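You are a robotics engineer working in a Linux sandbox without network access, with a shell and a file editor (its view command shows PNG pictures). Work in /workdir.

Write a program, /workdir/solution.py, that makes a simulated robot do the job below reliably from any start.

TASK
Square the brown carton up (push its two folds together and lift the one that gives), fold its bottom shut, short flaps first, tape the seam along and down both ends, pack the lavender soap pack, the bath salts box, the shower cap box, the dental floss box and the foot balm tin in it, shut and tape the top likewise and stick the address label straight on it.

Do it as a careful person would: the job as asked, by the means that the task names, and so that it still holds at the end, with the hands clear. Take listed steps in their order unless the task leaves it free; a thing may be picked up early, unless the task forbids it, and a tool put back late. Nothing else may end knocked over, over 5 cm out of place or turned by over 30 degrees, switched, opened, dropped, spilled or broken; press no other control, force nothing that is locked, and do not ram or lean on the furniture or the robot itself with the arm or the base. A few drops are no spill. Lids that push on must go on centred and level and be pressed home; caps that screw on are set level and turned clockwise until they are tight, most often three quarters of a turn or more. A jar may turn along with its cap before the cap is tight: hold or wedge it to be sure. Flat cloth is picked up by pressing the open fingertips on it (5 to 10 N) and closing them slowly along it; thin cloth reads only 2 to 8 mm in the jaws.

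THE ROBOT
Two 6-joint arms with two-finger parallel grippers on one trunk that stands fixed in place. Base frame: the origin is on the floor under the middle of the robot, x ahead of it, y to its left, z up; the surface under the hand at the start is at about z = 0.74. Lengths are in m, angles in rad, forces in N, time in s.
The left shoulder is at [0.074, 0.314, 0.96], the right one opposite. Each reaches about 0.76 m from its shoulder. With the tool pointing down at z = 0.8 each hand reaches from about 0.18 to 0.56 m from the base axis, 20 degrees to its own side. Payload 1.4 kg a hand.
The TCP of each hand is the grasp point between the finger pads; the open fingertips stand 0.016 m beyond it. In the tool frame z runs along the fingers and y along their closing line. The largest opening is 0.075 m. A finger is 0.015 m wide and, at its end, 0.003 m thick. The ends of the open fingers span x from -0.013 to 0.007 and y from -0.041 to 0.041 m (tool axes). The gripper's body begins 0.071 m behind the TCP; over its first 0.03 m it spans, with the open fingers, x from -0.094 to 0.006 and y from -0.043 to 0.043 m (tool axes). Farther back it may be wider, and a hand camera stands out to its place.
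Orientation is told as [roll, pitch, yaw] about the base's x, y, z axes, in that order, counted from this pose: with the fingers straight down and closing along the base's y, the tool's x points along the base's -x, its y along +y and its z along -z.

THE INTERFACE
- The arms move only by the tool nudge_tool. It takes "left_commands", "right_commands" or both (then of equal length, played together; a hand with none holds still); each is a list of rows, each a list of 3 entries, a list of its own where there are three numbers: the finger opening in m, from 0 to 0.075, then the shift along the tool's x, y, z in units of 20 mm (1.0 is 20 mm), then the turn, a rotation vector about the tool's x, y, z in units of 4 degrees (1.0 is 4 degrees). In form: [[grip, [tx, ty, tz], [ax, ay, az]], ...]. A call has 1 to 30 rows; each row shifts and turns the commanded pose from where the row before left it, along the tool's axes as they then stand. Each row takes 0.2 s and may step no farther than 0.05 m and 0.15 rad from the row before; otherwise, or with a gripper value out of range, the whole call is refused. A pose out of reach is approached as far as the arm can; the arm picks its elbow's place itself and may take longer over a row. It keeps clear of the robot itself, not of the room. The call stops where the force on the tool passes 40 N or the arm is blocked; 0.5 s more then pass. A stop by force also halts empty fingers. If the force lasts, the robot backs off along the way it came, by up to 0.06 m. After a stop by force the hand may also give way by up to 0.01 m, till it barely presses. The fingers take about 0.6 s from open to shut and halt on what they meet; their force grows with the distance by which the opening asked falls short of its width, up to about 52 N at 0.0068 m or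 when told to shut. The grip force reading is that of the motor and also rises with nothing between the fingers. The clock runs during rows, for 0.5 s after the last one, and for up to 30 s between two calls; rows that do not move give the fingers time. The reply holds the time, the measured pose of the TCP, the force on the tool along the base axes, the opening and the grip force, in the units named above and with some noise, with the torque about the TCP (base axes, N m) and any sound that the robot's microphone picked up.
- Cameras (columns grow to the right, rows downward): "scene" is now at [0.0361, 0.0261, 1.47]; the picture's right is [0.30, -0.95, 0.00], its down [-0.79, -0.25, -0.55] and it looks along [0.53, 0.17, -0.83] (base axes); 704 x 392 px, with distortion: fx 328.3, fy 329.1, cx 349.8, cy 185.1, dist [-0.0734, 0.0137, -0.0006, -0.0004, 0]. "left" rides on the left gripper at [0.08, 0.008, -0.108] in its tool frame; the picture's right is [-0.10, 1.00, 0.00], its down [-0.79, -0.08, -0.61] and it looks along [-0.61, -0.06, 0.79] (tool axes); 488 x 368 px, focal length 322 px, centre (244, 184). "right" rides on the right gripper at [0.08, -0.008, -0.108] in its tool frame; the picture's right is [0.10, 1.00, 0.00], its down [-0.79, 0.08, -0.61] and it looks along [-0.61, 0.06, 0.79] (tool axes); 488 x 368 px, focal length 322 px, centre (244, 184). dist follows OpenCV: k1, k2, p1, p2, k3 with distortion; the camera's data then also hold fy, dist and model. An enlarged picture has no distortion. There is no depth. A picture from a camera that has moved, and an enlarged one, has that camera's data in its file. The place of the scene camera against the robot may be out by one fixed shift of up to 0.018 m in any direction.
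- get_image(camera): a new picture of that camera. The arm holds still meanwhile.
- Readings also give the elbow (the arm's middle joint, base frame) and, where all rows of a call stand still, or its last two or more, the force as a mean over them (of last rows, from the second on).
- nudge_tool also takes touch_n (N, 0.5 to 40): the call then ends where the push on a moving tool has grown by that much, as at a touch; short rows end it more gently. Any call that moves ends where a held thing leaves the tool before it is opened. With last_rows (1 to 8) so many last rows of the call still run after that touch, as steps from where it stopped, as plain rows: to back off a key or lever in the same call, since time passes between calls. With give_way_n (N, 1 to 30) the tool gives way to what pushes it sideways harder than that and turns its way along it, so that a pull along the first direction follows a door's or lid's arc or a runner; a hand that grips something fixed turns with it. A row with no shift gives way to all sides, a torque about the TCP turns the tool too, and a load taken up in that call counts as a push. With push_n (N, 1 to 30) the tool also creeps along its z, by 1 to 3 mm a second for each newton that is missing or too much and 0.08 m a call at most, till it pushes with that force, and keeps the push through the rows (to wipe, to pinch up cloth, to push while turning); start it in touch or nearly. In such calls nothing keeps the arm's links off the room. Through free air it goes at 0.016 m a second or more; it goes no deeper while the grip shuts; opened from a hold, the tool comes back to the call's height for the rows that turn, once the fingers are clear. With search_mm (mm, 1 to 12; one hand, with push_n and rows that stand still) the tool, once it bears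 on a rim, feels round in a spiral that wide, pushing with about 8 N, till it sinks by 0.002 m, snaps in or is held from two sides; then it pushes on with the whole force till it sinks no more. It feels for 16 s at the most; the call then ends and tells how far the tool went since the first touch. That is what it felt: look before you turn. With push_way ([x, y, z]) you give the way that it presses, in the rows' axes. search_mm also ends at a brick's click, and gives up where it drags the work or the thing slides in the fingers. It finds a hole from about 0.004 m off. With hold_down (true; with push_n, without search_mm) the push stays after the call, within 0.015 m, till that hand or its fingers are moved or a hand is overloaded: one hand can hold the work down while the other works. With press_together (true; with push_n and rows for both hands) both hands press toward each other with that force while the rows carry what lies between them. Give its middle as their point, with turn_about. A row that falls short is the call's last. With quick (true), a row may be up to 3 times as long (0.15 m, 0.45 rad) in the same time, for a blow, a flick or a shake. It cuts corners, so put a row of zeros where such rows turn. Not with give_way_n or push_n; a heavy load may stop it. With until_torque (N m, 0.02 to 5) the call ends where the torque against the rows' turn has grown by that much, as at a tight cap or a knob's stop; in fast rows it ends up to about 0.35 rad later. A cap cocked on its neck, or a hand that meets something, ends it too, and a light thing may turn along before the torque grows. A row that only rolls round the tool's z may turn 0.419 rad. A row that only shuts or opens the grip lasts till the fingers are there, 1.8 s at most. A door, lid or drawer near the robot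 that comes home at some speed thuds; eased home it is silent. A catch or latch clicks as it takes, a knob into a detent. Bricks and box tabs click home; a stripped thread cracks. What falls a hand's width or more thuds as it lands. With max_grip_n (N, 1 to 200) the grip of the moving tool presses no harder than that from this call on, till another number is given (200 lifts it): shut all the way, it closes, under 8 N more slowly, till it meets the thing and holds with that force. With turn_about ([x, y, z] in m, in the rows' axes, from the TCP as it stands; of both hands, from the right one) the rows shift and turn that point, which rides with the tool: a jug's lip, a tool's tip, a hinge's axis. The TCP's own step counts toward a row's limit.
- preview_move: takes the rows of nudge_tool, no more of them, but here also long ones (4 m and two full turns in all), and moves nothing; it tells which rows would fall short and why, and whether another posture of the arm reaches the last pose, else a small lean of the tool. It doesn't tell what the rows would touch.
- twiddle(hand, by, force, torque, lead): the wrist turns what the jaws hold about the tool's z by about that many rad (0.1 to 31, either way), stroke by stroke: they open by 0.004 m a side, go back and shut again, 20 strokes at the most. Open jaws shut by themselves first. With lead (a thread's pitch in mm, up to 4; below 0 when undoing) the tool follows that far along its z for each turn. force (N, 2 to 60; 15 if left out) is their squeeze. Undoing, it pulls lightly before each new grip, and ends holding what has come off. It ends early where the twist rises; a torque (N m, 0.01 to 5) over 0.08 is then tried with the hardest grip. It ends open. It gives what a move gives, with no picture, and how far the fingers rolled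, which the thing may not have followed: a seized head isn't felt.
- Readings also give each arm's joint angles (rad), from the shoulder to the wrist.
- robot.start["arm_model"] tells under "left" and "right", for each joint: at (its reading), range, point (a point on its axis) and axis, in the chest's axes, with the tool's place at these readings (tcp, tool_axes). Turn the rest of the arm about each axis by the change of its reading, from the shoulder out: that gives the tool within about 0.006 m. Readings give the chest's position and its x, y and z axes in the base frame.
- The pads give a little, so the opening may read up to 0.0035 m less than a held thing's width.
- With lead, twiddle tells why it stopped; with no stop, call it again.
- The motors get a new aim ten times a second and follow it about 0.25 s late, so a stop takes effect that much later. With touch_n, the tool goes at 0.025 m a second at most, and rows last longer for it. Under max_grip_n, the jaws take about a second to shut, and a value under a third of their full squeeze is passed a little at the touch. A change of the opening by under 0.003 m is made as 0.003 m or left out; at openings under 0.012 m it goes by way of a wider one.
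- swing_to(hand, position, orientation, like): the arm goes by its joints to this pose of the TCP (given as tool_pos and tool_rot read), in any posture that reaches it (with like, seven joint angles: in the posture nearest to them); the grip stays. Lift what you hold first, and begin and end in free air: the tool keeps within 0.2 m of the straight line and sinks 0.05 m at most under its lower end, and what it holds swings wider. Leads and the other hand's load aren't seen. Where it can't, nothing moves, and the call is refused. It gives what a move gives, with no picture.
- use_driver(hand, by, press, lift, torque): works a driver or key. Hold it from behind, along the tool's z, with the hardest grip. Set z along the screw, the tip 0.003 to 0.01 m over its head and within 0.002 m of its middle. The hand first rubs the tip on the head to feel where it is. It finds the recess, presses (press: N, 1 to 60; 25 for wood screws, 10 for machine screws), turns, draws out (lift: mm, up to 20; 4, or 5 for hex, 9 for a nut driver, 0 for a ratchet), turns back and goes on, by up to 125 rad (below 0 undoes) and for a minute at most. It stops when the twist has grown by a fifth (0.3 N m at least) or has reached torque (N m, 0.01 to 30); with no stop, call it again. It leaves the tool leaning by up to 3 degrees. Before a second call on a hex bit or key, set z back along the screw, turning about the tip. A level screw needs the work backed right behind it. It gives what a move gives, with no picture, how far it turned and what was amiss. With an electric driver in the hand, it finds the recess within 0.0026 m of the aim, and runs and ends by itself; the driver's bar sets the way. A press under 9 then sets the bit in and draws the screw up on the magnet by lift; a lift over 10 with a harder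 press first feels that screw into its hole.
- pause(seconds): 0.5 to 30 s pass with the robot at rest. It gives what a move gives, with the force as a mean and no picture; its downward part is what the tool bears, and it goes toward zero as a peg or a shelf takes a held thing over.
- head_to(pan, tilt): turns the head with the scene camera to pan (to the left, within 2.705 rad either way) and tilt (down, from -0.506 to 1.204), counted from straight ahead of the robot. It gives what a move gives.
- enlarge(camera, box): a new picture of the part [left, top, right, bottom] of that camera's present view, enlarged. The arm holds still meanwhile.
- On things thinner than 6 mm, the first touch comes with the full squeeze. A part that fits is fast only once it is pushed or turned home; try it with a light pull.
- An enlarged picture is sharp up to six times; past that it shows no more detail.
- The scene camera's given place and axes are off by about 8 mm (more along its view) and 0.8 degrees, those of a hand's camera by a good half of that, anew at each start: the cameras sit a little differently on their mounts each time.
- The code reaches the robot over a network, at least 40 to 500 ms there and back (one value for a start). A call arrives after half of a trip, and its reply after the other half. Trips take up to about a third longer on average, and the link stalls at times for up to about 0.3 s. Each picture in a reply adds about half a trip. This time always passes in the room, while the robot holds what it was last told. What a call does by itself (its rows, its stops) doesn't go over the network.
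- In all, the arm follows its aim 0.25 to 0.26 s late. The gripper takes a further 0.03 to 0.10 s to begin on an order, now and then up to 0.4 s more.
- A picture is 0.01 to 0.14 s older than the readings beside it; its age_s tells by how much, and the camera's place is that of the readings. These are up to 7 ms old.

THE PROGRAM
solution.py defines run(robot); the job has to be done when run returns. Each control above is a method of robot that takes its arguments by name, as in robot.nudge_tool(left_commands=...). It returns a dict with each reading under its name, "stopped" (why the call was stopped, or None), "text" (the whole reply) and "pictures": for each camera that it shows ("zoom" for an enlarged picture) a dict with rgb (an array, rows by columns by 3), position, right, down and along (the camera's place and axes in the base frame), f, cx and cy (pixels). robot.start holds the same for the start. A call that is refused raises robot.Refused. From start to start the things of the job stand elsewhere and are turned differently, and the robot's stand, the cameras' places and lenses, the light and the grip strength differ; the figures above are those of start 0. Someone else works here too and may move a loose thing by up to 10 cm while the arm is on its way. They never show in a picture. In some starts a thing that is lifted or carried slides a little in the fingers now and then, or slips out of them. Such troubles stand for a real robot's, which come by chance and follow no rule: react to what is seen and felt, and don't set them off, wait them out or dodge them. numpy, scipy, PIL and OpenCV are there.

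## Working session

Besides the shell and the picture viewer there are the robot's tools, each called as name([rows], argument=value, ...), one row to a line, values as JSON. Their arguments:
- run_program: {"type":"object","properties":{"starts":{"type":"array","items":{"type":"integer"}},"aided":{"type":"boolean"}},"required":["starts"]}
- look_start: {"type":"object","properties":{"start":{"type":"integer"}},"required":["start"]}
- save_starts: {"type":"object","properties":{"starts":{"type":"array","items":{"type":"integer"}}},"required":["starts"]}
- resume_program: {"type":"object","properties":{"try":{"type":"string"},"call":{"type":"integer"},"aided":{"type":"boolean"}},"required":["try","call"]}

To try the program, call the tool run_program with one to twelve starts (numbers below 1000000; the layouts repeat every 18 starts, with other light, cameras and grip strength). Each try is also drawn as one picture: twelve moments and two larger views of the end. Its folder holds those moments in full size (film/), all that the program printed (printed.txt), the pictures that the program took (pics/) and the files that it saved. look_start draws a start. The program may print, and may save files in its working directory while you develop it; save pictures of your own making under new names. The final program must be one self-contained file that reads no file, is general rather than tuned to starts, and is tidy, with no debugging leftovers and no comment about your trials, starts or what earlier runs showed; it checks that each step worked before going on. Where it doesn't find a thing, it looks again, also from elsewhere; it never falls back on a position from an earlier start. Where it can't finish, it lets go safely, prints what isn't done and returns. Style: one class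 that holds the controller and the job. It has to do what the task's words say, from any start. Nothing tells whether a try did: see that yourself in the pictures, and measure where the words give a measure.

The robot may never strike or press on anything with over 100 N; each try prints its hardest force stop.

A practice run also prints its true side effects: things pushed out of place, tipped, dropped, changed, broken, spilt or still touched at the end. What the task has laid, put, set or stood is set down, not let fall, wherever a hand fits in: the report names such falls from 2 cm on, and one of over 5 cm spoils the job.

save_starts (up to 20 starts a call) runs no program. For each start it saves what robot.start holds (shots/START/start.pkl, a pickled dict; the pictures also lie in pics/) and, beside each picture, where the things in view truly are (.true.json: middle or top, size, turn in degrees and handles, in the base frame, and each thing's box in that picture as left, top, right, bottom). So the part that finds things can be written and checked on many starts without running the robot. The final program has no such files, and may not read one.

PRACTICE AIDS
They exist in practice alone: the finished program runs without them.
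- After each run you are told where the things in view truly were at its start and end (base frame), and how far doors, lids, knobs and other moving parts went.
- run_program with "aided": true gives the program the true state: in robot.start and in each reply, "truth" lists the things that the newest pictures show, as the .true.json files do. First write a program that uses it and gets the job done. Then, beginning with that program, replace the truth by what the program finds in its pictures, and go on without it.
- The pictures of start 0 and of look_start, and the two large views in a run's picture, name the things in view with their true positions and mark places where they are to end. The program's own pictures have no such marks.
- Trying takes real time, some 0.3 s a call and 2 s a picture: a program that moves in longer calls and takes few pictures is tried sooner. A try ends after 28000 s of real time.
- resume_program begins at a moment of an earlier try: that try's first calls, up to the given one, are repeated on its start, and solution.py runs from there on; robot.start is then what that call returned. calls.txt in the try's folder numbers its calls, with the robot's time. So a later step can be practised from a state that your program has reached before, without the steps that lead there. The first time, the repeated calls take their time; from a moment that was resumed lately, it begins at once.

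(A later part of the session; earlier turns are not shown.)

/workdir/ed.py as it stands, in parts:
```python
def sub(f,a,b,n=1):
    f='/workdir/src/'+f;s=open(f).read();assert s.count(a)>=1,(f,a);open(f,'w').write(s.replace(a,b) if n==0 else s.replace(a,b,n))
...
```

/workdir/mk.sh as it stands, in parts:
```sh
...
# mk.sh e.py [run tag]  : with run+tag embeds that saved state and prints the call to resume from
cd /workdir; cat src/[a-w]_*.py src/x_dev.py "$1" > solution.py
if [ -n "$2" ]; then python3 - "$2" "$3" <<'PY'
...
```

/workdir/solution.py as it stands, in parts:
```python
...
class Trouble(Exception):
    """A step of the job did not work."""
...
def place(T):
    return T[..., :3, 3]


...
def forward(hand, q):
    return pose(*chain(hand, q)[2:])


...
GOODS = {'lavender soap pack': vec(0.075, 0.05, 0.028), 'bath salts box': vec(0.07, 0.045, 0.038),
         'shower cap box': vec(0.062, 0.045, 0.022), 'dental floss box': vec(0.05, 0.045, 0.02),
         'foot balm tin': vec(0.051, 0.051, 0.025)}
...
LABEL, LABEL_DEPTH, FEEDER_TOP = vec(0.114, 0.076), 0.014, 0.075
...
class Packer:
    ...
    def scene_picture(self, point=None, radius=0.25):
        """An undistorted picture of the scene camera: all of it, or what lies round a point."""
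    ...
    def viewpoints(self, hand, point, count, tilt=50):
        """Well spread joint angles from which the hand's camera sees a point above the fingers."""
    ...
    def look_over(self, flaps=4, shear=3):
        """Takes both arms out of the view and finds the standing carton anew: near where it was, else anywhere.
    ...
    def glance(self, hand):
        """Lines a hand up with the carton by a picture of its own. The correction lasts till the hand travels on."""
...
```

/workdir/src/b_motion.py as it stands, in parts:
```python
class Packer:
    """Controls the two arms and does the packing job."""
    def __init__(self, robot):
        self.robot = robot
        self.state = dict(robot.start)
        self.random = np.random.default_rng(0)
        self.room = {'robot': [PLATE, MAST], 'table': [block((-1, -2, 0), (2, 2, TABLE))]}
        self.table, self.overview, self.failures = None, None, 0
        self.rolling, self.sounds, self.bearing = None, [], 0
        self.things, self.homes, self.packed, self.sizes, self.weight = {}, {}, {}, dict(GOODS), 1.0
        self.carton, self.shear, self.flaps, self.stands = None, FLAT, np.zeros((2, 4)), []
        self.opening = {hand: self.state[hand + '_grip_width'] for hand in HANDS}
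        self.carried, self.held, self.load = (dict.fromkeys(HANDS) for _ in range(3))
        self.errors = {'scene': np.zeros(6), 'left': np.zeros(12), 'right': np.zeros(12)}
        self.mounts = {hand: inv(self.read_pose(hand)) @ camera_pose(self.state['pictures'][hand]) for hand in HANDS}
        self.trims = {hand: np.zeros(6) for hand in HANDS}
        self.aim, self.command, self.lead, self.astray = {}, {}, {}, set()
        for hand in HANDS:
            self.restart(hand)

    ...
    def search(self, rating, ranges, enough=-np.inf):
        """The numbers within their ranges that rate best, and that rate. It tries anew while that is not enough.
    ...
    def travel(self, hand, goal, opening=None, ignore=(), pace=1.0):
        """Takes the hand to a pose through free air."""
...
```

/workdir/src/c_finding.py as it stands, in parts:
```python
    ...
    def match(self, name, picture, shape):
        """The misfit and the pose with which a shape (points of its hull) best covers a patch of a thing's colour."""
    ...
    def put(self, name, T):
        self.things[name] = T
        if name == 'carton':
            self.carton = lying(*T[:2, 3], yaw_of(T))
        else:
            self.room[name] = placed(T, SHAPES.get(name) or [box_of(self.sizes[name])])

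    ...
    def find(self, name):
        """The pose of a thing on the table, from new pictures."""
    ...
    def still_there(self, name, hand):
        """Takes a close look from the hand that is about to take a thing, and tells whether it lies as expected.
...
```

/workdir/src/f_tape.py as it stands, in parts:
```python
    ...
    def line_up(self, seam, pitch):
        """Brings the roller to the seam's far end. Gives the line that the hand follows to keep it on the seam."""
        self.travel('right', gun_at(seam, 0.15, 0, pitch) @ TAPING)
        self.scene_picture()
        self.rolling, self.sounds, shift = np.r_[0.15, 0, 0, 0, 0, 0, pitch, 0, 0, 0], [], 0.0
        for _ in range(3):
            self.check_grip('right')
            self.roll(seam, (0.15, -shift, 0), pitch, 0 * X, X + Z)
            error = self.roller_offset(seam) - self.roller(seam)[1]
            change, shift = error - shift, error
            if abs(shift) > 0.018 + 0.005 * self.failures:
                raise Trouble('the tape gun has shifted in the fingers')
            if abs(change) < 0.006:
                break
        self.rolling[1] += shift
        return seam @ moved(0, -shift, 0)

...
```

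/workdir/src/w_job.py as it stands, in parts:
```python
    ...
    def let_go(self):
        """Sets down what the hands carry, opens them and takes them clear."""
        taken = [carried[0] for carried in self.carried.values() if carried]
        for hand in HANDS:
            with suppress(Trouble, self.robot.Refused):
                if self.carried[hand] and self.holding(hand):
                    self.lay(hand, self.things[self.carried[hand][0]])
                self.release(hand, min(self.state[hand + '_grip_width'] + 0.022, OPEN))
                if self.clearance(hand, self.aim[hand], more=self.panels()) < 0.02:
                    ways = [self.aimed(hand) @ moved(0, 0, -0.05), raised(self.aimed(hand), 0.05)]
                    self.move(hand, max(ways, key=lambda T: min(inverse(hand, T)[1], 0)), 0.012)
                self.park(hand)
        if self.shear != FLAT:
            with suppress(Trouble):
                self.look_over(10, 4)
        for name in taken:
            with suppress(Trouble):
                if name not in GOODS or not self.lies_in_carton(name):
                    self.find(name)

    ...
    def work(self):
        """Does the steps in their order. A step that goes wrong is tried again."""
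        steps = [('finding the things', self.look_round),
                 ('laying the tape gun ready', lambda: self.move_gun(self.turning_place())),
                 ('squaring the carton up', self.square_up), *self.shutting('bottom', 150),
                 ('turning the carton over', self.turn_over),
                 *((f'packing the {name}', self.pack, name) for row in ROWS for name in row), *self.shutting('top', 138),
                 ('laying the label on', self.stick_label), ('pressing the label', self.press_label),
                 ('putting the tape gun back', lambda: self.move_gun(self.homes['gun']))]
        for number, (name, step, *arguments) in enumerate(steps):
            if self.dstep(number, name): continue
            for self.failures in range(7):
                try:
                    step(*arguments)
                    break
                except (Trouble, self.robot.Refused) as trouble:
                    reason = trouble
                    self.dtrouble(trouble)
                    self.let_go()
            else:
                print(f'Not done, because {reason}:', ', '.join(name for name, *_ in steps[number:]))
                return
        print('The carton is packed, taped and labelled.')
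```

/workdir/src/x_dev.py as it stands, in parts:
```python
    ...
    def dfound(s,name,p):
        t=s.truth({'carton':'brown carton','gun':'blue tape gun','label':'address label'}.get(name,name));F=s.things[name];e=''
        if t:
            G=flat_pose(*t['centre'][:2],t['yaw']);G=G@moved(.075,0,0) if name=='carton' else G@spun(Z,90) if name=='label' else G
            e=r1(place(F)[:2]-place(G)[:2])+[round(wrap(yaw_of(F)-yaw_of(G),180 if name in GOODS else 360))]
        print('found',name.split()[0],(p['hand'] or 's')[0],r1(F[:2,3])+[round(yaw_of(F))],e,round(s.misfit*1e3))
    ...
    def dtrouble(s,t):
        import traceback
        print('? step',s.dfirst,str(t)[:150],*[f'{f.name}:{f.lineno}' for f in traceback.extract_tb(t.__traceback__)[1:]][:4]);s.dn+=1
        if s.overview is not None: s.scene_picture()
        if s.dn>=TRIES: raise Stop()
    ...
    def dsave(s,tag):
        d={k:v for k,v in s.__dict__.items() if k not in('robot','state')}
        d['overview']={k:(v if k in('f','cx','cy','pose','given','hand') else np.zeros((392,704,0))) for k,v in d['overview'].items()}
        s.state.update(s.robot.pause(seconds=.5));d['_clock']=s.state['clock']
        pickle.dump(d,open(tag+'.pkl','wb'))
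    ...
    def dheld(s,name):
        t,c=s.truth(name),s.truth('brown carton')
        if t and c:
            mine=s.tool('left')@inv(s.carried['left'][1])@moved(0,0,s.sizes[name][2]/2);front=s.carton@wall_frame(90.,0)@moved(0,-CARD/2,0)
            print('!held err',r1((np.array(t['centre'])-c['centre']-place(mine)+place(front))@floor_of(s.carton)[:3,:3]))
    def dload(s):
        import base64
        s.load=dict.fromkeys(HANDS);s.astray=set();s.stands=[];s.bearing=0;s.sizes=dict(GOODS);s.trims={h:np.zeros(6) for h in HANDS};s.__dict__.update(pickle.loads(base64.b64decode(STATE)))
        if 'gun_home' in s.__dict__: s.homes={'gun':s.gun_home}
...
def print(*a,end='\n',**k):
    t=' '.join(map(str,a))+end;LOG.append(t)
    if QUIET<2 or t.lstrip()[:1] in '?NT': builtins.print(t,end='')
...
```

```bash
cd /workdir && cat src/h_label.py; sed -n 105,188p src/c_finding.py; sed -n 139,210p src/c_vision.py
```

```text
    # ---------------------------------------------------------------- the address label

    def labelling_rate(self, carton, azimuth, side, picking, laying, turn):
        box = [block((-0.114, -0.079, -0.1), (0.114, 0.079, 0), seam_of(carton))]
        grip = raised(self.things['label'], FEEDER_TOP) @ label_grip(azimuth, side, picking, 0, 0.0002 * picking)
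        way = label_place(carton, turn, azimuth) @ label_grip(azimuth, side, laying, vec(-0.03, 0), vec(0.11, 0.01))
        options = dict(opening=0.026, other=False, more=box)
        room = np.min([self.rate('right', grip @ moved(0, 0, vec(0, -0.02, -0.045)), ('label',), **options),
                       self.rate('right', grip, **options) + 0.004,
                       self.rate('right', joined(way, way[:, 1:] @ moved(0, 0, -0.044)), opening=0.008, other=False, more=box)], 0)
        return np.minimum(room, 0.012) - (2e-5 * np.abs(azimuth) + 1e-4 * (picking + laying - 30))[:, 0]

    def stick_label(self):
        """Peels the label off its feeder by the free end, lays it on the carton from the far end on, and presses it."""
        self.find('label')
        azimuth, side, picking, laying, turn = self.arrange(self.labelling_rate, LABELLING_RANGES, 0.004)
        self.travel('right', forward('right', self.viewpoints('right', place(self.things['label']) + FEEDER_TOP * Z, 1)[0]))
        if not self.still_there('label', 'right'):
            raise Trouble('the label feeder has been moved')
        label, spot = raised(self.things['label'], FEEDER_TOP), label_place(self.carton, turn, azimuth)
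        grip = label @ label_grip(azimuth, side, picking, 0, 0.0002 * picking)
        self.travel('right', grip @ moved(0, 0, -0.045), 0.026)
        self.follow('right', grip @ moved(0, 0, np.linspace(-0.04, 0, 6)))
        for _ in range(3):
            self.grip('right', 0, max_grip_n=200)
            self.rep('shut', .09, C=label)
            if self.state['right_grip_width'] < 0.001:
                break
            self.grip('right', 0.026)
            self.move('right', pose(-0.005 * label[:3, 0]) @ self.aimed('right'))
        else:
            raise Trouble('the fingers catch the feeder')
        self.follow('right', label @ label_grip(azimuth, side, picking, vec(0.003, 0.008, 0.015, 0.02, 0.025, 0.03),
                                                vec(0.006, 0.015, 0.03, 0.05, 0.08, 0.12)))
        self.travel('right', spot @ label_grip(azimuth, side, laying, -0.03, 0.11))
        self.rep('over', .12, C=spot)
        for height in (0.085, 0.065, 0.045, 0.025, 0.011):
            back = np.sqrt(0.097 ** 2 - min(height, 0.08) ** 2) - 0.099
            self.move('right', spot @ label_grip(azimuth, side, laying, back, height), 0.004)
        self.move('right', self.aimed('right'), opening=0.008)
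        self.move('right', self.aimed('right') @ moved(0, 0, -0.044), 0.003)
        self.move('right', raised(self.aimed('right'), 0.04))
        self.park('right')
        self.things['label on carton'] = self.labelled()

    def labelled(self):
        """The label's frame on the carton, by the white patch there."""
        seam = seam_of(self.carton)
        picture = self.scene_picture(place(seam), 0.16)
        points = vec(np.arange(-0.11, 0.11, 0.001)[:, None], np.arange(-0.075, 0.075, 0.001), 0)
        _, saturation, light = (sample(part, project(picture, apply(seam, points))) for part in colours(picture['rgb']))
        white = ((saturation < 0.25) & (light > np.median(light))).astype(np.uint8)
        white = cv2.morphologyEx(white, cv2.MORPH_OPEN, np.ones((3, 3))) > 0
        if white.sum() < 2500:
            raise Trouble('the label is not on the carton')
        (x, y), (length, width), turn = cv2.minAreaRect(points[white][:, :2].astype(np.float32))
        turn = wrap(turn + 90 * (length < width), 180)
        print('!labelled', r1([x, y, length, width]), round(turn), self.truth('address label'))
        return seam @ moved(x, y, 0) @ spun(Z, turn)

    def press_label(self):
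        """Presses the label on with both fingertips, dab by dab from its middle outward."""
        label = self.things['label on carton']

        def dab(along, tilt, turn):
            return label @ moved(along, 0, 0.001) @ spun(Z, 180 * (turn > 0)) @ leaning(0, tilt)

        def best(hand):
            def rating(tilt, turn):
                poses = raised(dab(vec(-0.05, 0.05, -0.05, 0.05), tilt, turn), vec(0, 0, 0.03, 0.03))
                return np.minimum(self.rate(hand, poses, push=-10 * Z, opening=0.04), 0.015) - 1e-4 * np.abs(tilt[:, 0])

            return *self.search(rating, [(-35, 35), (-1, 1)]), hand

        choice, rate, hand = max(map(best, HANDS), key=lambda option: option[1])
        print('!dab', hand, r1(choice, 1), r1([rate]))
        self.travel(hand, raised(dab(0, *choice), 0.03), 0.04)
        for along in sorted(np.linspace(-0.05, 0.05, 9), key=abs):
            self.follow(hand, raised(dab(along, *choice), vec(0.014, 0.004, 0, 0, 0, 0, 0, 0, 0, 0.014)),
                        push=np.outer(vec(0, 0, 0, 0.15, 0.4, 0.7, 1, 1, 0.3, 0), -10 * Z))
        self.move(hand, raised(dab(along, *choice), 0.03))
        self.park(hand)
        if abs(wrap(yaw_of(self.labelled()) - yaw_of(self.carton), 180)) > 8:
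            raise Trouble('the label is not straight')
            spots = np.vstack([place(self.things[name]), spots])
        self.park(*HANDS)
        for spot in spots:
            yield self.scene_picture(spot, 0.28)
        for spot in spots:
            hand = 'left' if spot[1] > 0 else 'right'
            for q in self.viewpoints(hand, spot, 2):
                self.travel(hand, forward(hand, q))
                yield self.hand_picture(hand)
            self.park(hand)

    def find(self, name):
        """The pose of a thing on the table, from new pictures."""
        for picture in self.views(name):
            T = self.locate(name, picture)
            if T is not None:
                self.put(name, T)
                self.dfound(name, picture)
                return T
        raise Trouble(f'the {name} is nowhere to be seen')

    def still_there(self, name, hand):
        """Takes a close look from the hand that is about to take a thing, and tells whether it lies as expected.

        Where that look does not show one of the goods well, the hand makes way for the scene camera and comes back.
        """
        part, offset = ('handle', moved(-0.088, HANDLE_Y, 0)) if name == 'gun' else (name, np.eye(4))
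        before, size, hover = self.things[name] @ offset, self.sizes.get(name, Y), self.aimed(hand)

        def accepted(T, leeway):
            if T is None or self.sizes.get(name, Y) is not size:
                return False
            turn = wrap(yaw_of(T) - yaw_of(before), 1 if size[0] == size[1] else 90 if 0 < size[0] - size[1] < 0.006 else 180)
            if np.linalg.norm(place(T) - place(before)) > leeway or abs(turn) > 12:
                return False
            self.put(name, flat_pose(*T[:2, 3], yaw_of(before) + turn) @ inv(offset))
            return True

        picture = self.hand_picture(hand)
        if accepted(close := self.locate(part, picture), 0.03):
            self.dfound(name, picture)
            return True
        print('?still', name, close is not None and r1(place(close) - place(before)), self.misfit)
        self.park(hand)
        if accepted(self.find(name) @ offset, 0.008) and close is None and name in GOODS:
            self.travel(hand, hover)
            return True
        return False

    def find_room(self):
        table, rate = self.fit_room(self.scene_picture())
        print('!room', r1(table[:2, 3]), r1([yaw_of(table), rate * 100], 1))
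        found = rate > 0.55 - 0.025 * self.failures
        if found:
            self.table, self.room['furniture'] = table, placed(table, FURNITURE)
        return found

    def look_round(self):
        """Finds the workplace, calibrates arms and cameras, and finds all the things of the job."""
        self.park(*HANDS)
        for pan in (self.state['head pan, tilt'][0], 0, -0.8, 0.8):
            self.turn_head(pan)
            if self.find_room():
                break
        else:
            raise Trouble('the table is nowhere to be seen')
        x, y, _ = apply(self.table, (-0.08, -0.19, 0))
        self.turn_head(np.arctan2(y, x))
        self.room['unknown'] = [block((TABLE_FRONT, -1, 0), (1, TABLE_LEFT, 0.08), self.table)]
        for _ in range(3):
            self.find('carton')
            if self.calibrate():
                break
        else:
            raise Trouble('the cameras do not agree on where the carton is')
        self.find_room()
        pictures = [self.scene_picture(apply(self.table, (x, y, 0)), 0.27) for x, y in ((-0.15, 0.17), (0, -0.5))]
        for name in THINGS:
            T = self.locate(name, pictures[name not in GOODS])
            if T is not None:
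                self.put(name, T)
            self.find(name) if T is None else self.dfound(name, pictures[name not in GOODS])
        del self.room['unknown']

    # ---------------------------------------------------------------- calibration

    def looking(self, hand, point, azimuth, tilt, spin, distance):
        """The tool pose from which the hand's camera sees a point above the fingers, looking in a given way."""
        camera = pose(point) @ leaning(azimuth, tilt, spin) @ moved(0, 0, TIP - distance) @ spun(X, -14)
        return camera @ inv(self.mounts[hand])

    def viewpoints(self, hand, point, count, tilt=50):
        """Well spread joint angles from which the hand's camera sees a point above the fingers."""
        draw = self.random.uniform((-130, 0, 0, 0.34), (130, tilt, 360, 0.44), (600, 4)).T
        q, margin = inverse(hand, self.looking(hand, point, *draw))
        q = q[margin > 0.15]
        q = q[self.clearance(hand, q, more=self.panels()) > 0.05]
        chosen = [self.aim[hand]]
        while len(chosen) <= min(count, len(q)):
            chosen.append(q[np.linalg.norm((q[:, None] - chosen) * vec(2, 2, 2, 1, 1, 0.6), axis=2).min(1).argmax()])
        return sorted(chosen[1:], key=lambda one: one[5])

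    def rough_errors(self, pictures, spread):
        """The further joint errors with which the carton's outline best parts card from the rest in a hand's pictures."""
        hand, panels, views = pictures[0]['hand'], self.panels(), []
        for picture in pictures:
            numbers, points, normals, _ = outline(picture, panels, 0.008)
            points = np.array([apply(panels[number][0], point) for number, point in zip(numbers, points)]).reshape(-1, 3)
            views.append((picture, np.where(picture['clear'] > 0, picture['card'], np.nan), points, normals))

        def rating(*errors):
            errors, total = np.hstack(errors), 0
            for picture, card, points, normals in views:
                camera = self.camera_of(picture, {hand: self.errors[hand] + np.pad(errors, ((0, 0), (0, 6)))})
                pixels = project({**picture, 'pose': camera}, points)
                steps = [sample(card, pixels - gap * normals, np.nan) - sample(card, pixels + gap * normals, np.nan)
                         for gap in (3, 8, 20)]
                total += np.nansum(steps, (0, 2)) / (np.isfinite(steps).sum((0, 2)) + 30)
            return total - 0.015 * ((errors / spread) ** 2).sum(1)

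        return self.search(rating, np.outer(spread, (-3, 3)))[0]

    def calibrate(self):
        """Finds the errors of the joints and of the cameras from pictures of the flat carton. Tells whether they agree."""
        middle, panels = place(self.carton), carton_panels(FLAT)
        pictures = [self.scene_picture(middle, 0.24)]
        for hand in HANDS:
            views = self.viewpoints(hand, middle, 6)
            if len(views) < 3:
                raise Trouble(f'the {hand} hand has no view of the carton')
            for q in views:
                self.travel(hand, forward(hand, q))
                pictures.append(self.hand_picture(hand))
            self.park(hand)
        pictures.append(self.scene_picture(middle, 0.24))

        def errors(x):
            return {'scene': x[3:9], 'left': x[9:21], 'right': x[21:33]}

        def model(x):
            return placed(lying(*x[:3]), panels)

        guess = np.r_[middle[:2], yaw_of(self.carton), np.zeros(30)]
        first = np.concatenate([guess[:3], self.errors['scene']] + [
            self.errors[hand] + np.r_[self.rough_errors([p for p in pictures if p['hand'] == hand], ARM_ERRORS[:6]), np.zeros(6)]
            for hand in HANDS])
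        x, shares = self.fit_outline(pictures, model, guess, np.r_[0.03, 0.03, 3, [0.008] * 6, ARM_ERRORS, ARM_ERRORS],
                                     (24, 16, 10, 6, 4, 3), lambda p, x: self.camera_of(p, errors(x)), first)
        print('!cal', r1(shares, 100), r1(x[:2]), round(x[2], 1), r1(x[3:]))
        for hand in HANDS:
            self.aim[hand] = self.aim[hand] + errors(x)[hand][:6] - self.errors[hand][:6]
        self.carton, self.errors = lying(*x[:3]), errors(x)
        self.overview['pose'] = self.camera_of(self.overview)
        agreeing = [picture['hand'] for picture, share in zip(pictures, shares) if share > 0.6]
        return agreeing.count(None) == 2 and min(map(agreeing.count, HANDS)) >= 3
```

```bash
cd /workdir && cat src/g_pack.py; cat /tmp/dryall.txt | cut -c1-250
```

```text
    # ---------------------------------------------------------------- packing the goods

    def spread_flaps(self):
        """Both hands reach into the carton and push its short flaps outward, out of the way of the packing."""
        first = self.flaps[UPPER, 1::2].max()
        start, end, height, angles = FLAP * np.sin(first * DEG) + 0.024, -0.03, 0.042, vec(first, first, -62)

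        def ways(carton, inward, heights, *leans):
            return {hand: short_hinge(carton, hand) @ moved(0, inward, heights) @ leaning(*lean)
                    for hand, lean in zip(HANDS, (leans[:3], leans[3:]))}

        def rating(carton, *leans):
            poses = ways(carton, vec(start, start, end), vec(0.1, height, height), *leans)
            options = dict(ignore=(), opening=0, more=placed(carton, carton_panels(90.0, [[0, angles] * 2, [0] * 4])[4:8]))
            room = np.minimum(self.rate('left', poses['left'], other=inverse('right', poses['right'])[0], **options),
                              self.rate('right', poses['right'], other=False, **options))
            return np.minimum(room, 0.012) - 5e-5 * (leans[1] + leans[4])[:, 0]

        leans = self.arrange(rating, [(-180, 180), (0, 35), (-180, 180)] * 2, 0.004)
        inward, heights = glide([(start, 0.1), (start, height), (end, height), (end, height), (start, height), (start, 0.1)],
                                (5, 10, 15, 6, 4))
        forces = np.r_[np.zeros(8), np.linspace(0, 3.6, 7), np.full(15, 3.6), np.linspace(2, 0, 3), np.zeros(7)]
        poses = ways(self.carton, inward, heights, *leans)
        for hand in HANDS:
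            self.travel(hand, poses[hand][-1], 0)
        self.confirm()
        for part in (slice(0, 30), slice(30, 40)):
            self.play({hand: self.steps(hand, poses[hand][part], push=np.outer(forces[part], short_hinge(self.carton, hand)[:3, :3] @ vec(0, -0.9, -0.4))) for hand in HANDS})
            self.rep('spread', 0.2)
        self.flaps[UPPER, 1::2] = -15
        self.look_over(8)

    def stowing_rate(self, carton, size, spot, along, tilt, *way):
        """The room that the left hand has as it sets one of the goods down in the carton."""
        walls = []
        for wall, half in enumerate([LENGTH / 2, WIDTH / 2] * 2):
            flap = flap_frame(self.shear, wall, self.flaps[UPPER, wall])
            walls += placed(carton, [block((-half, -0.06, -0.05), (half, 0, HINGE[wall % 2]), wall_frame(self.shear, wall)),
                                     block((-half, -0.06, 0), (half, CARD / 2, FLAP), flap)])
        things = way_in(carton, size, spot, vec(0, 0.1, 0.2, 0.32, 0.45, 0.6, 0.8, 1), *way)
        middle, half = box_of(size * (vec(0.8, 0.8, 1) if size[0] == size[1] else 1))
        poses, options = things @ goods_grasp(size, along, tilt), dict(opening=size[1] + 0.01, other=False)
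        room = np.min([self.rate('left', poses, {'table', *GOODS}, more=walls, **options),
                       self.rate('left', poses[:, :2], set(self.room), more=placed(carton, self.packed.values()), **options) + 0.004]
                      + [block_distance(wall, apply(things @ middle, CORNERS * half)).min((-1, -2)) + 0.002 for wall in walls], 0)
        return np.minimum(room, 0.012) - 5e-5 * (np.abs(way[0]) + np.abs(way[1]) + 2 * np.abs(way[2]) + 0.2 * np.abs(way[5]))[:, 0]

    def packing_rate(self, carton, side=None):
        """How well the carton stands for the left arm, with a given side (or either) of it away from that arm."""
        way = place(carton) - vec(0.06, 0.3, 0)
        turn = yaw_of(carton) + 90 * (side or 1) - np.arctan2(way[..., 1], way[..., 0]) / DEG
        askew, rim = np.abs(wrap(turn, 360 if side else 180)), rim_of(carton, vec(0.114, 0.079, 0.05))
        apart = [0.1 * (block_distance(self.room[name][0], rim).min(-1) - 0.02) for name in GOODS if name in self.room]
        reach = np.abs(np.hypot(way[..., 0], way[..., 1]) - 0.475)
        return np.min([0.0005 * (22 - askew), 0.01 - 0.2 * np.maximum(reach - 0.055, 0)] + apart, 0).ravel()

    def picking_rate(self, name, thing, grasp, opening):
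        return self.rate('left', around(thing @ grasp), ('table', name), opening=opening, other=False, more=self.panels()[:8])

    def laying_rate(self, name, size, spot, grasp):
        """The room for one of the goods at a spot on the table, and for the hand that sets it down and takes it again."""
        points, carton = apply(spot, box_points(size)), placed(self.carton, [self.hull()])[0]
        return np.min([self.picking_rate(name, spot, grasp, OPEN),
                       self.picking_rate(name, spot, goods_grasp(size, 0, 25), OPEN),
                       self.free_space(points, (name,)) - 0.01, block_distance(carton, points).min((-1, -2)) - 0.02,
                       self.on_table(points).min((-1, -2)) - 0.01], 0)

    def shift(self, name):
        """Takes one of the goods in whatever way there is room for, and sets it down where there is more."""
        size, thing = self.sizes[name], self.things[name]

        def grasp(turn, askew, tilt):
            return spun(Z, askew) @ turned_grasp(size, turn, 0, tilt, 90 if size[0] < 0.065 else 180)

        def rating(turn, askew, tilt, *spot):
            here = self.picking_rate(name, thing, grasp(turn, askew, tilt), OPEN)
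            there = self.laying_rate(name, size, flat_pose(*spot), grasp(turn, askew, tilt))
            return (np.minimum(here, there).clip(None, 0.015) + 0.2 * there.clip(None, 0.03)
                    - (3e-4 * np.abs(askew) + 2e-5 * np.abs(tilt))[:, 0])

        choice, rate = self.search(rating, [(-180, 180), (-15, 15), (-30, 47)] + GOODS_PLACES, 0.015)
        print('!shift', name, np.round(choice, 2), r1([rate]))
        self.demand(rate, f'take the {name}')
        self.take('left', name, grasp(*choice[:3]), OPEN)
        self.lay('left', flat_pose(*choice[3:]))
        self.park('left')

    def lay_flat(self, name):
        """Lays flat one of the goods that stands on its end, where it would be in the way of the flaps."""
        size, thing = GOODS[name], self.things[name]

        def upended(turn):
            return spun(Z, 180 * (turn > 0)) @ moved(0, -size[2] / 2, size[0] / 2) @ pose(R=np.column_stack([-Z, -X, Y]))

        def rating(turn, tilt, *spot):
            grasp = goods_grasp(size, -0.6, tilt)
            return np.minimum(self.picking_rate(name, thing @ upended(turn), grasp, OPEN),
                              self.laying_rate(name, size, flat_pose(*spot), grasp))

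        (turn, tilt, *spot), rate = self.search(rating, [(-1, 1), (35, 47)] + GOODS_PLACES, 0.005)
        print('!flat', name, np.round([turn, tilt, *spot], 2), r1([rate]))
        if rate < 0:
            return self.shift(name)
        self.take('left', name, upended(turn) @ goods_grasp(size, -0.6, tilt), OPEN)
        self.lay('left', flat_pose(*spot) @ inv(upended(turn)))
        self.sizes[name] = size
        self.park('left')

    def pack(self, name):
        """Packs a thing in the row along the wall that lies away from the left arm. Each row has a wall of its own."""
        if name in self.packed:
            return
        if self.flaps[UPPER, 1::2].max() > -2:
            self.spread_flaps()
        row = next(row for row in ROWS if name in row)
        side = next((np.sign(T[1, 3]) * (1 if other in row else -1) for other, (T, _) in self.packed.items()), None)
        self.arrange(lambda carton, spare: self.packing_rate(carton + 0 * spare[..., None, None], side), [(0, 1)], 0.004,
                     360 if side else 180)

        def rating(turn, along, tilt, *way):
            picking = self.picking_rate(name, self.things[name], turned_grasp(size, turn, along, tilt), opening)
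            stowing = self.stowing_rate(self.carton, size, row[name], along, tilt, *way)
            return np.minimum(stowing, picking - 0.004) + 0.05 * np.minimum(picking, 0.025)

        for attempt in range(3):
            self.find(name)
            for _ in range(3):
                if self.sizes[name][2] > 0.055:
                    self.lay_flat(name)
                    self.find(name)
            size, opening = self.sizes[name], min(self.sizes[name][1] + 0.024, OPEN)
            ranges = PACKING_RANGES[:2] + [(-35, 35) if size[0] == size[1] else (-8, 8)] + PACKING_RANGES[3:]
            (turn, along, tilt, *way), rate = self.search(rating, [(-180, 180)] + ranges, 0.005)
            print('!pack', name, np.round([turn, along, tilt, *way], 2), r1([rate]))
            if rate > 0.003 - 0.004 * attempt or attempt == 2:
                break
            if rate > self.search(partial(self.stowing_rate, self.carton, size, row[name]), ranges)[1] - 0.003:
                break
            self.shift(name)
        self.demand(rate, f'pack the {name}')
        self.take('left', name, turned_grasp(size, turn, along, tilt), opening)
        shares = np.r_[np.linspace(1, 0.2, 9), 0.13, 0.08, 0.04, 0.015, 0, -0.005]
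        poses = way_in(self.carton, size, row[name], shares, *way) @ goods_grasp(size, along, tilt)
        self.travel('left', poses[0])
        self.rep('over', 0, C=floor_of(self.carton)); self.dheld(name)
        self.glance('left'); self.dheld(name)
        for first, last in ((0, 4), (4, 7), (7, 10), (10, 15)):
            self.check_grip('left')
            self.follow('left', poses[first:last])
            lag = np.linalg.norm(place(self.tool('left') - poses[last - 1]))
            print('!lag', r1(place(inv(floor_of(self.carton)) @ self.tool('left') - inv(floor_of(self.carton)) @ poses[last - 1])), end='')
            if lag > 0.012 * (1 + self.failures):
                self.follow('left', poses[last - 1::-1])
                raise Trouble(f'the hand catches on the carton with the {name}')
        self.rep('down', 0, C=floor_of(self.carton))
        self.load['left'] = None
        self.release('left', min(self.state['left_grip_width'] + 0.011, OPEN))
        self.follow('left', poses[-2::-1])
        if not self.lies_in_carton(name):
            self.find(name)
            raise Trouble(f'the {name} is not in the carton')

    def views_inside(self):
        self.look_over()
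        yield self.scene_picture(place(self.carton), 0.18)
        for q in self.viewpoints('left', place(self.carton), 3, 20):
            self.travel('left', forward('left', q))
            yield self.hand_picture('left')

    def lies_in_carton(self, name):
        """Looks for a thing's colour on the carton's floor, and notes the thing as packed where it shows."""
        hue, spread, levels, _ = LOOKS[name]
        points = vec(np.arange(-0.11, 0.11, 0.002)[:, None], np.arange(-0.074, 0.075, 0.002), self.sizes[name][2])
        for picture in self.views_inside():
            floor, (hues, saturation, _) = floor_of(self.carton), colours(picture['rgb'])
            alike = (np.abs(wrap(hues - hue)) < spread) * (saturation > levels[1]) * picture['clear']
            seen = sample(alike, project(picture, apply(floor, points))) > 0.9
            t = self.truth(name); print('!in', picture['hand'], seen.sum(), seen.any() and r1(points[seen].mean(0)), t and (r1(apply(inv(floor),t['centre'])),t['yaw'],t['tilt']))
            if seen.sum() > 100:
                spot = floor @ moved(*points[seen].mean(0)[:2], 0)
                self.packed[name], = placed(inv(self.carton) @ spot, [box_of(self.sizes[name])])
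                self.weight += 0.5
                return True
        return False
```

```bash
cd /workdir && cat > /tmp/p.py <<'E'
from ed import *
sub('c_finding.py',"""            if T is not None:
                self.put(name, T)
            self.find(name) if T is None else self.dfound(name, pictures[name not in GOODS])
""","""            if T is None:
                self.find(name)
            else:
                self.put(name, T)
                self.dfound(name, pictures[name not in GOODS])
""")
sub('g_pack.py',"        self.glance('left'); self.dheld(name)\n","        self.glance('left')\n        self.dheld(name)\n")
sub('f_tape.py',"        self.scene_picture()\n        self.rolling, self.sounds, shift","        self.rolling, self.sounds, shift")
sub('h_label.py',"""        self.travel('right', forward('right', self.viewpoints('right', place(self.things['label']) + FEEDER_TOP * Z, 1)[0]))
        if not self.still_there('label', 'right'):
            raise Trouble('the label feeder has been moved')
""","""        for q in self.viewpoints('right', place(self.things['label']) + FEEDER_TOP * Z, 1):
            self.travel('right', forward('right', q))
            if not self.still_there('label', 'right'):
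                raise Trouble('the label feeder has been moved')
""")
sub('b_motion.py',"""        self.robot = robot
""","""        self.robot = robot
        self.mishaps = Trouble, robot.Refused, ValueError, LookupError, cv2.error
""")
sub('w_job.py',"with suppress(Trouble, self.robot.Refused):","with suppress(*self.mishaps):")
sub('w_job.py',"""            with suppress(Trouble):
                self.look_over(10, 4)""","""            with suppress(*self.mishaps):
                self.look_over(10, 4)""")
sub('w_job.py',"""            with suppress(Trouble):
                if name not in GOODS""","""            with suppress(*self.mishaps):
                if name not in GOODS""")
sub('w_job.py',"except (Trouble, self.robot.Refused) as trouble:","except self.mishaps as trouble:")
sub('x_dev.py',"s.astray=set();","s.astray=set();s.mishaps=Trouble,s.robot.Refused,ValueError,LookupError,cv2.error;")
sub('x_dev.py',"if k not in('robot','state')}","if k not in('robot','state','mishaps')}")
sub('x_dev.py',"print('? step',s.dfirst,str(t)[:150]","print('? step',s.dfirst,'' if isinstance(t,Trouble) else type(t).__name__,str(t)[:150]")
E
PYTHONPATH=. python3 /tmp/p.py; cat > fin.py <<'E'
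"builds the final solution (fin.py [out]) from src, without the development lines"
import re,glob,sys,ast
text=''.join(open(f).read() for f in sorted(glob.glob('/workdir/src/[a-w]_*.py')))
DEV=re.compile(r"""\s*(self\.(rep|rollrep|dsave|dfound|dcheck|dwatch|dtrouble|dheld)\(|print\(['"][!?~]|if best: print\(|t = self\.truth\(|self\.misfit = |if self\.dstep\()""")
out=''.join(l for l in text.splitlines(True) if not DEV.match(l))+'''

def run(robot):
    Packer(robot).work()
'''
ast.parse(out)
open(sys.argv[1] if len(sys.argv)>1 else '/workdir/solution.py','w').write(out)
L=out.split('\n');print(len(L),'lines;',sum(len(l)>120 for l in L),'over 120; longest',max(map(len,L)));print(*[l for l in L if re.search(r'print|truth|\br1\(|self\.misfit',l)],sep='\n')
E
python3 fin.py /tmp/final.py; python3 -m pyflakes /tmp/final.py 2>&1 | head; python3 -m black --version; cat /tmp/dryall.txt | cut -c1-250
```

```text
2746 lines; 64 over 120; longest 174
                print(f'Not done, because {reason}:', ', '.join(name for name, *_ in steps[number:]))
        print('The carton is packed, taped and labelled.')
python3.13: No module named pyflakes
python3.13: No module named black
```

```bash
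cd /workdir && python3 - <<'E'
import re,glob
exec(open('fin.py').read().split("out=''")[0])
for f in sorted(glob.glob('src/[a-w]_*.py')):
    for i,l in enumerate(open(f).read().split('\n')):
        if len(l)>120 and not DEV.match(l): print(f'{f[4:]}:{i+1}:{len(l)}:{l}')
E
cat /tmp/dryall.txt | cut -c1-250
```

```text
a_head.py:467:121:# Place and tilt of the grasp; turn, lean and pitch of the thing as it is set down; where the way into the carton begins.
a_head.py:596:123:    misfit = (np.minimum(np.abs(miss), 0.03) * (plain | (miss > 0))).sum(1) / max(plain.sum(), 1) + np.abs(spots[:, 2]) / 2
c_finding.py:11:122:        points, outward, kinds = np.hstack([np.broadcast_arrays(np.linspace(a, b, count), 1j * (a - b) / abs(a - b), kind)
c_finding.py:16:124:            return plan[(*(np.clip(part, 0, 479).astype(int) for part in (cells.real, cells.imag)), kinds.real.astype(int))]
c_finding.py:25:125:        frame, rate = max((self.search(rating, np.c_[one - leeway, one + leeway]) for one in likely), key=lambda fit: fit[1])
c_finding.py:38:122:            sizes = [self.sizes[name]] + [GOODS[name][k] for k in ([0, 1, 2], [0, 2, 1], [1, 2, 0]) if name in self.homes]
c_finding.py:137:126:            turn = wrap(yaw_of(T) - yaw_of(before), 1 if size[0] == size[1] else 90 if 0 < size[0] - size[1] < 0.006 else 180)
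c_vision.py:9:157:        return forward(hand, picture['joints'] + errors[hand][..., :6]) @ picture['given'] @ pose(errors[hand][..., 6:9], from_rotvec(errors[hand][..., 9:]))
c_vision.py:25:122:            discs = project(picture, centres)[:, None] + picture['f'] * sizes[:, None, None] * ring(0, 0, 0, 1, 12)[:, :2]
c_vision.py:116:123:        """Corrects the upper flaps' angles by the flutes that show in their free edges. Tells of which flaps they show."""
c_vision.py:121:123:            points = apply(self.carton @ flap_frame(self.shear, wall, trials), vec(np.arange(-half, half, 0.001), 0, FLAP))
c_vision.py:158:122:        """The further joint errors with which the carton's outline best parts card from the rest in a hand's pictures."""
c_vision.py:162:121:            points = np.array([apply(panels[number][0], point) for number, point in zip(numbers, points)]).reshape(-1, 3)
c_vision.py:178:123:        """Finds the errors of the joints and of the cameras from pictures of the flat carton. Tells whether they agree."""
c_vision.py:199:129:            self.errors[hand] + np.r_[self.rough_errors([p for p in pictures if p['hand'] == hand], ARM_ERRORS[:6]), np.zeros(6)]
d_square.py:12:123:        """Both hands press on the carton's top, within a reach of its middle, and slide it as near as can be to a goal."""
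d_square.py:27:123:            poses = {hand: raised(joined(way, way[:, -1:]), vec(0.04, 0, 0, 0, 0, 0, 0.04)) for hand, way in poses.items()}
d_square.py:38:127:        near = vec(*goal[:2], wrap(goal[2] - start[2], period), 0, 0)[:, None] + np.outer((0.08, 0.1, 25, 0.08, 0.08), (-1, 1))
d_square.py:69:128:            room = self.rate('right', self.pinch(along, side, skew, roll * vec(0, 0.5, 1)), push=-PINCH_PRESS * Z, opening=OPEN)
d_square.py:243:130:        hinge, shares = place(inv(grips['right']) @ moved(grips['right'][0, 3], 0, 0)), vec(5, 7, 9, 10, 10, 10, 8, 6, 4, 2, 1, 0)
d_square.py:267:123:        self.play({hand: self.steps(hand, self.aimed(hand) @ moved(0, 0, np.linspace(-0.01, -0.05, 5))) for hand in HANDS})
e_fold.py:7:129:        ways = {hand: raised(folder(carton, hand, angles, *tilts[2 * i:2 * i + 2], 0.025 * np.eye(6)[0])[1], 0.03 * np.eye(6)[0])
e_fold.py:9:121:        room = np.minimum(self.rate('left', ways['left'], opening=FOLD_OPENING, other=inverse('right', ways['right'])[0],
e_move.py:28:128:        spot, rate = self.search(anywhere, [(0.28, 0.52), (-0.28, 0.15), (now - period / 2, now + period / 2)] + ranges, enough)
e_move.py:81:123:        centres = apply(self.flap_hold(wall, along, side, skew) @ off_flap(skew, vec(0, 0.017, 0.034, 0.05)), balls[:, :3])
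e_move.py:106:126:        """The room that each of the grips for dragging has on a way of the carton, where it is known to have that at most."""
e_move.py:114:138:                                       self.rate(hand, poses[some, -1:] @ off_flap(DRAG_GRIPS[some, 2:]), (), opening=0.036, other=False))
e_move.py:120:129:        goals = vec(x, y, yaw + period * np.arange(60)) + np.linspace(0, (0.03, 0.04, 12), 60) * self.random.normal(size=(60, 3))
e_move.py:165:121:        """The room that a block has on its way (..., poses, 4, 4), less a margin: to the things and the table's edge."""
e_move.py:174:125:        keys = [(x, y, 0, 0, 0)] * 2 + [((x + end_x) / 2, (y + end_y) / 2, turn / 2, 45, 0.012), (end_x, end_y, turn, 90, 0)]
e_move.py:187:122:            rooms.append(self.rate(hand, joined(poses[:, :1], poses[:, :1], ends[:, :1]), (), opening=0.036, other=other))
e_move.py:193:126:        room = self.tipping_rate(hand, self.flap_hold(wall, along, side, skew), cartons, skew, inverse(OTHER[hand], mates)[0])
e_move.py:247:152:                return np.min([self.tipping_rate(hand, hold, cartons) + 0.004, self.rate(hand, entry, other=False, more=[(PLATE[0], PLATE[1] + 0.006)]),
e_move.py:260:126:        """One hand holds the carton down; the other reaches in at a lower long flap's end, tips it by that and keeps hold."""
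e_move.py:282:130:        self.play({hand: self.steps(hand, [self.carton @ hold]), mate: self.steps(mate, [self.aimed(mate)], push=-HOLD_DOWN * Z)})
e_move.py:296:137:            choice, rate = self.search(lambda *choice: self.upright_rate(hand, wall, self.carton, way, self.aimed(OTHER[hand]), *choice),
e_move.py:301:127:            self.survey([self.scene_picture(place(self.carton), 0.24)], (0.012, 0.012, 0), (1, 1, 5), 0, [[3, 8] * 2, [0] * 4],
f_tape.py:23:131:        return width - (0.012 if name in GOODS else 0.002) < self.state[hand + '_grip_width'] < (0.072 if name in GOODS else 0.026)
f_tape.py:91:123:                                             (-0.08, 0.012, fourth), (-0.1135, 0.012, fourth), (-ROLLED, -LAST_TAIL, last),
f_tape.py:102:133:                       self.rate('right', gun[:, 7:9], push=roller_push(seam, vec(-2, ALONG_WALL), vec(-ALONG_TOP, -2)), other=False,
f_tape.py:106:121:        room = np.minimum(room, ball_gap(arm[..., 3:12, :], radii[3:12], handle, GUN_BALLS[:1, 3]).min(-1) - HANDLE_ROOM)
f_tape.py:113:128:            corners = [self.corner_rate('right', carton @ spun(Y, 180), wall, end) for wall in (FRONT, BACK) for end in (-1, 1)]
f_tape.py:115:131:        awkward = 0.2 * np.maximum(0.43 - carton[..., 0, 3], 0) + 5e-4 * np.maximum(np.abs(wrap(yaw_of(carton) + 47, 180)) - 18, 0)
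f_tape.py:118:125:            away = np.linalg.norm(place(carton - other), axis=-1) + 0.005 * np.abs(wrap(yaw_of(carton) - yaw_of(other), 180))
f_tape.py:142:129:                steps['left'] = self.steps('left', [self.aimed('left')] * 3, push=counter_push(seam, values[:, 3], self.bearing))
f_tape.py:144:121:            self.sounds += [(sound, *self.roller(seam)[::2]) for sound in ('rip', 'snap') if sound in self.state['text']]
f_tape.py:159:133:        nears, fars = (part.reshape(-1, 1) for part in np.meshgrid(np.arange(-0.008, 0.008, 0.0005), np.arange(-0.02, 0.02, 0.0005)))
f_tape.py:191:122:        """Rolls gently up the end wall till the roller sinks in at its edge, and lifts it over so that it cannot jump."""
f_tape.py:244:124:            shut = share > 0.7 and self.state['left_grip_width'] < 0.0365 and (rest.min() > 48 or not self.flap_left_open())
f_tape.py:262:136:            first, second, change_x, third, fourth, last, *left = self.arrange(partial(self.taping_rate, shunned), TAPING_RANGES, 0.005)
f_tape.py:285:122:        """Tells whether the tape was heard to run unbroken, and the whole seam is more deeply coloured than bare card."""
g_pack.py:15:123:            options = dict(ignore=(), opening=0, more=placed(carton, carton_panels(90.0, [[0, angles] * 2, [0] * 4])[4:8]))
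g_pack.py:21:125:        inward, heights = glide([(start, 0.1), (start, height), (end, height), (end, height), (start, height), (start, 0.1)],
g_pack.py:29:174:            self.play({hand: self.steps(hand, poses[hand][part], push=np.outer(forces[part], short_hinge(self.carton, hand)[:3, :3] @ vec(0, -0.9, -0.4))) for hand in HANDS})
g_pack.py:39:124:            walls += placed(carton, [block((-half, -0.06, -0.05), (half, 0, HINGE[wall % 2]), wall_frame(self.shear, wall)),
g_pack.py:45:133:                       self.rate('left', poses[:, :2], set(self.room), more=placed(carton, self.packed.values()), **options) + 0.004]
g_pack.py:46:130:                      + [block_distance(wall, apply(things @ middle, CORNERS * half)).min((-1, -2)) + 0.002 for wall in walls], 0)
g_pack.py:47:131:        return np.minimum(room, 0.012) - 5e-5 * (np.abs(way[0]) + np.abs(way[1]) + 2 * np.abs(way[2]) + 0.2 * np.abs(way[5]))[:, 0]
g_pack.py:59:126:        return self.rate('left', around(thing @ grasp), ('table', name), opening=opening, other=False, more=self.panels()[:8])
g_pack.py:62:122:        """The room for one of the goods at a spot on the table, and for the hand that sets it down and takes it again."""
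g_pack.py:94:121:            return spun(Z, 180 * (turn > 0)) @ moved(0, -size[2] / 2, size[0] / 2) @ pose(R=np.column_stack([-Z, -X, Y]))
g_pack.py:118:121:        self.arrange(lambda carton, spare: self.packing_rate(carton + 0 * spare[..., None, None], side), [(0, 1)], 0.004,
h_label.py:11:131:                       self.rate('right', joined(way, way[:, 1:] @ moved(0, 0, -0.044)), opening=0.008, other=False, more=box)], 0)
w_job.py:35:121:                 *((f'packing the {name}', self.pack, name) for row in ROWS for name in row), *self.shutting('top', 138),
```

```bash
cd /workdir && ps aux | grep "dry" | head; cat /tmp/dry_out.txt; ls -la /tmp/dry/*.txt | head -5
```

```text
agent    30280  0.0  0.1   5260  4192 ?        S    04:07   0:00 /bin/bash ./dryall.sh
agent    30289  0.0  0.0   3528  2380 ?        S    04:07   0:00 xargs -P2 -n1 python3 dry.py -q
agent    30384  0.0  0.0   4320  2632 ?        S    04:10   0:00 grep dry
-rw-r--r-- 1 agent agent 5285 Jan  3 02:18 /tmp/dry/0.txt
-rw-r--r-- 1 agent agent 5549 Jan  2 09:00 /tmp/dry/1.txt
-rw-r--r-- 1 agent agent 5467 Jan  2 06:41 /tmp/dry/10.txt
-rw-r--r-- 1 agent agent 5598 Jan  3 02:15 /tmp/dry/11.txt
-rw-r--r-- 1 agent agent 4956 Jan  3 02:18 /tmp/dry/12.txt
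```

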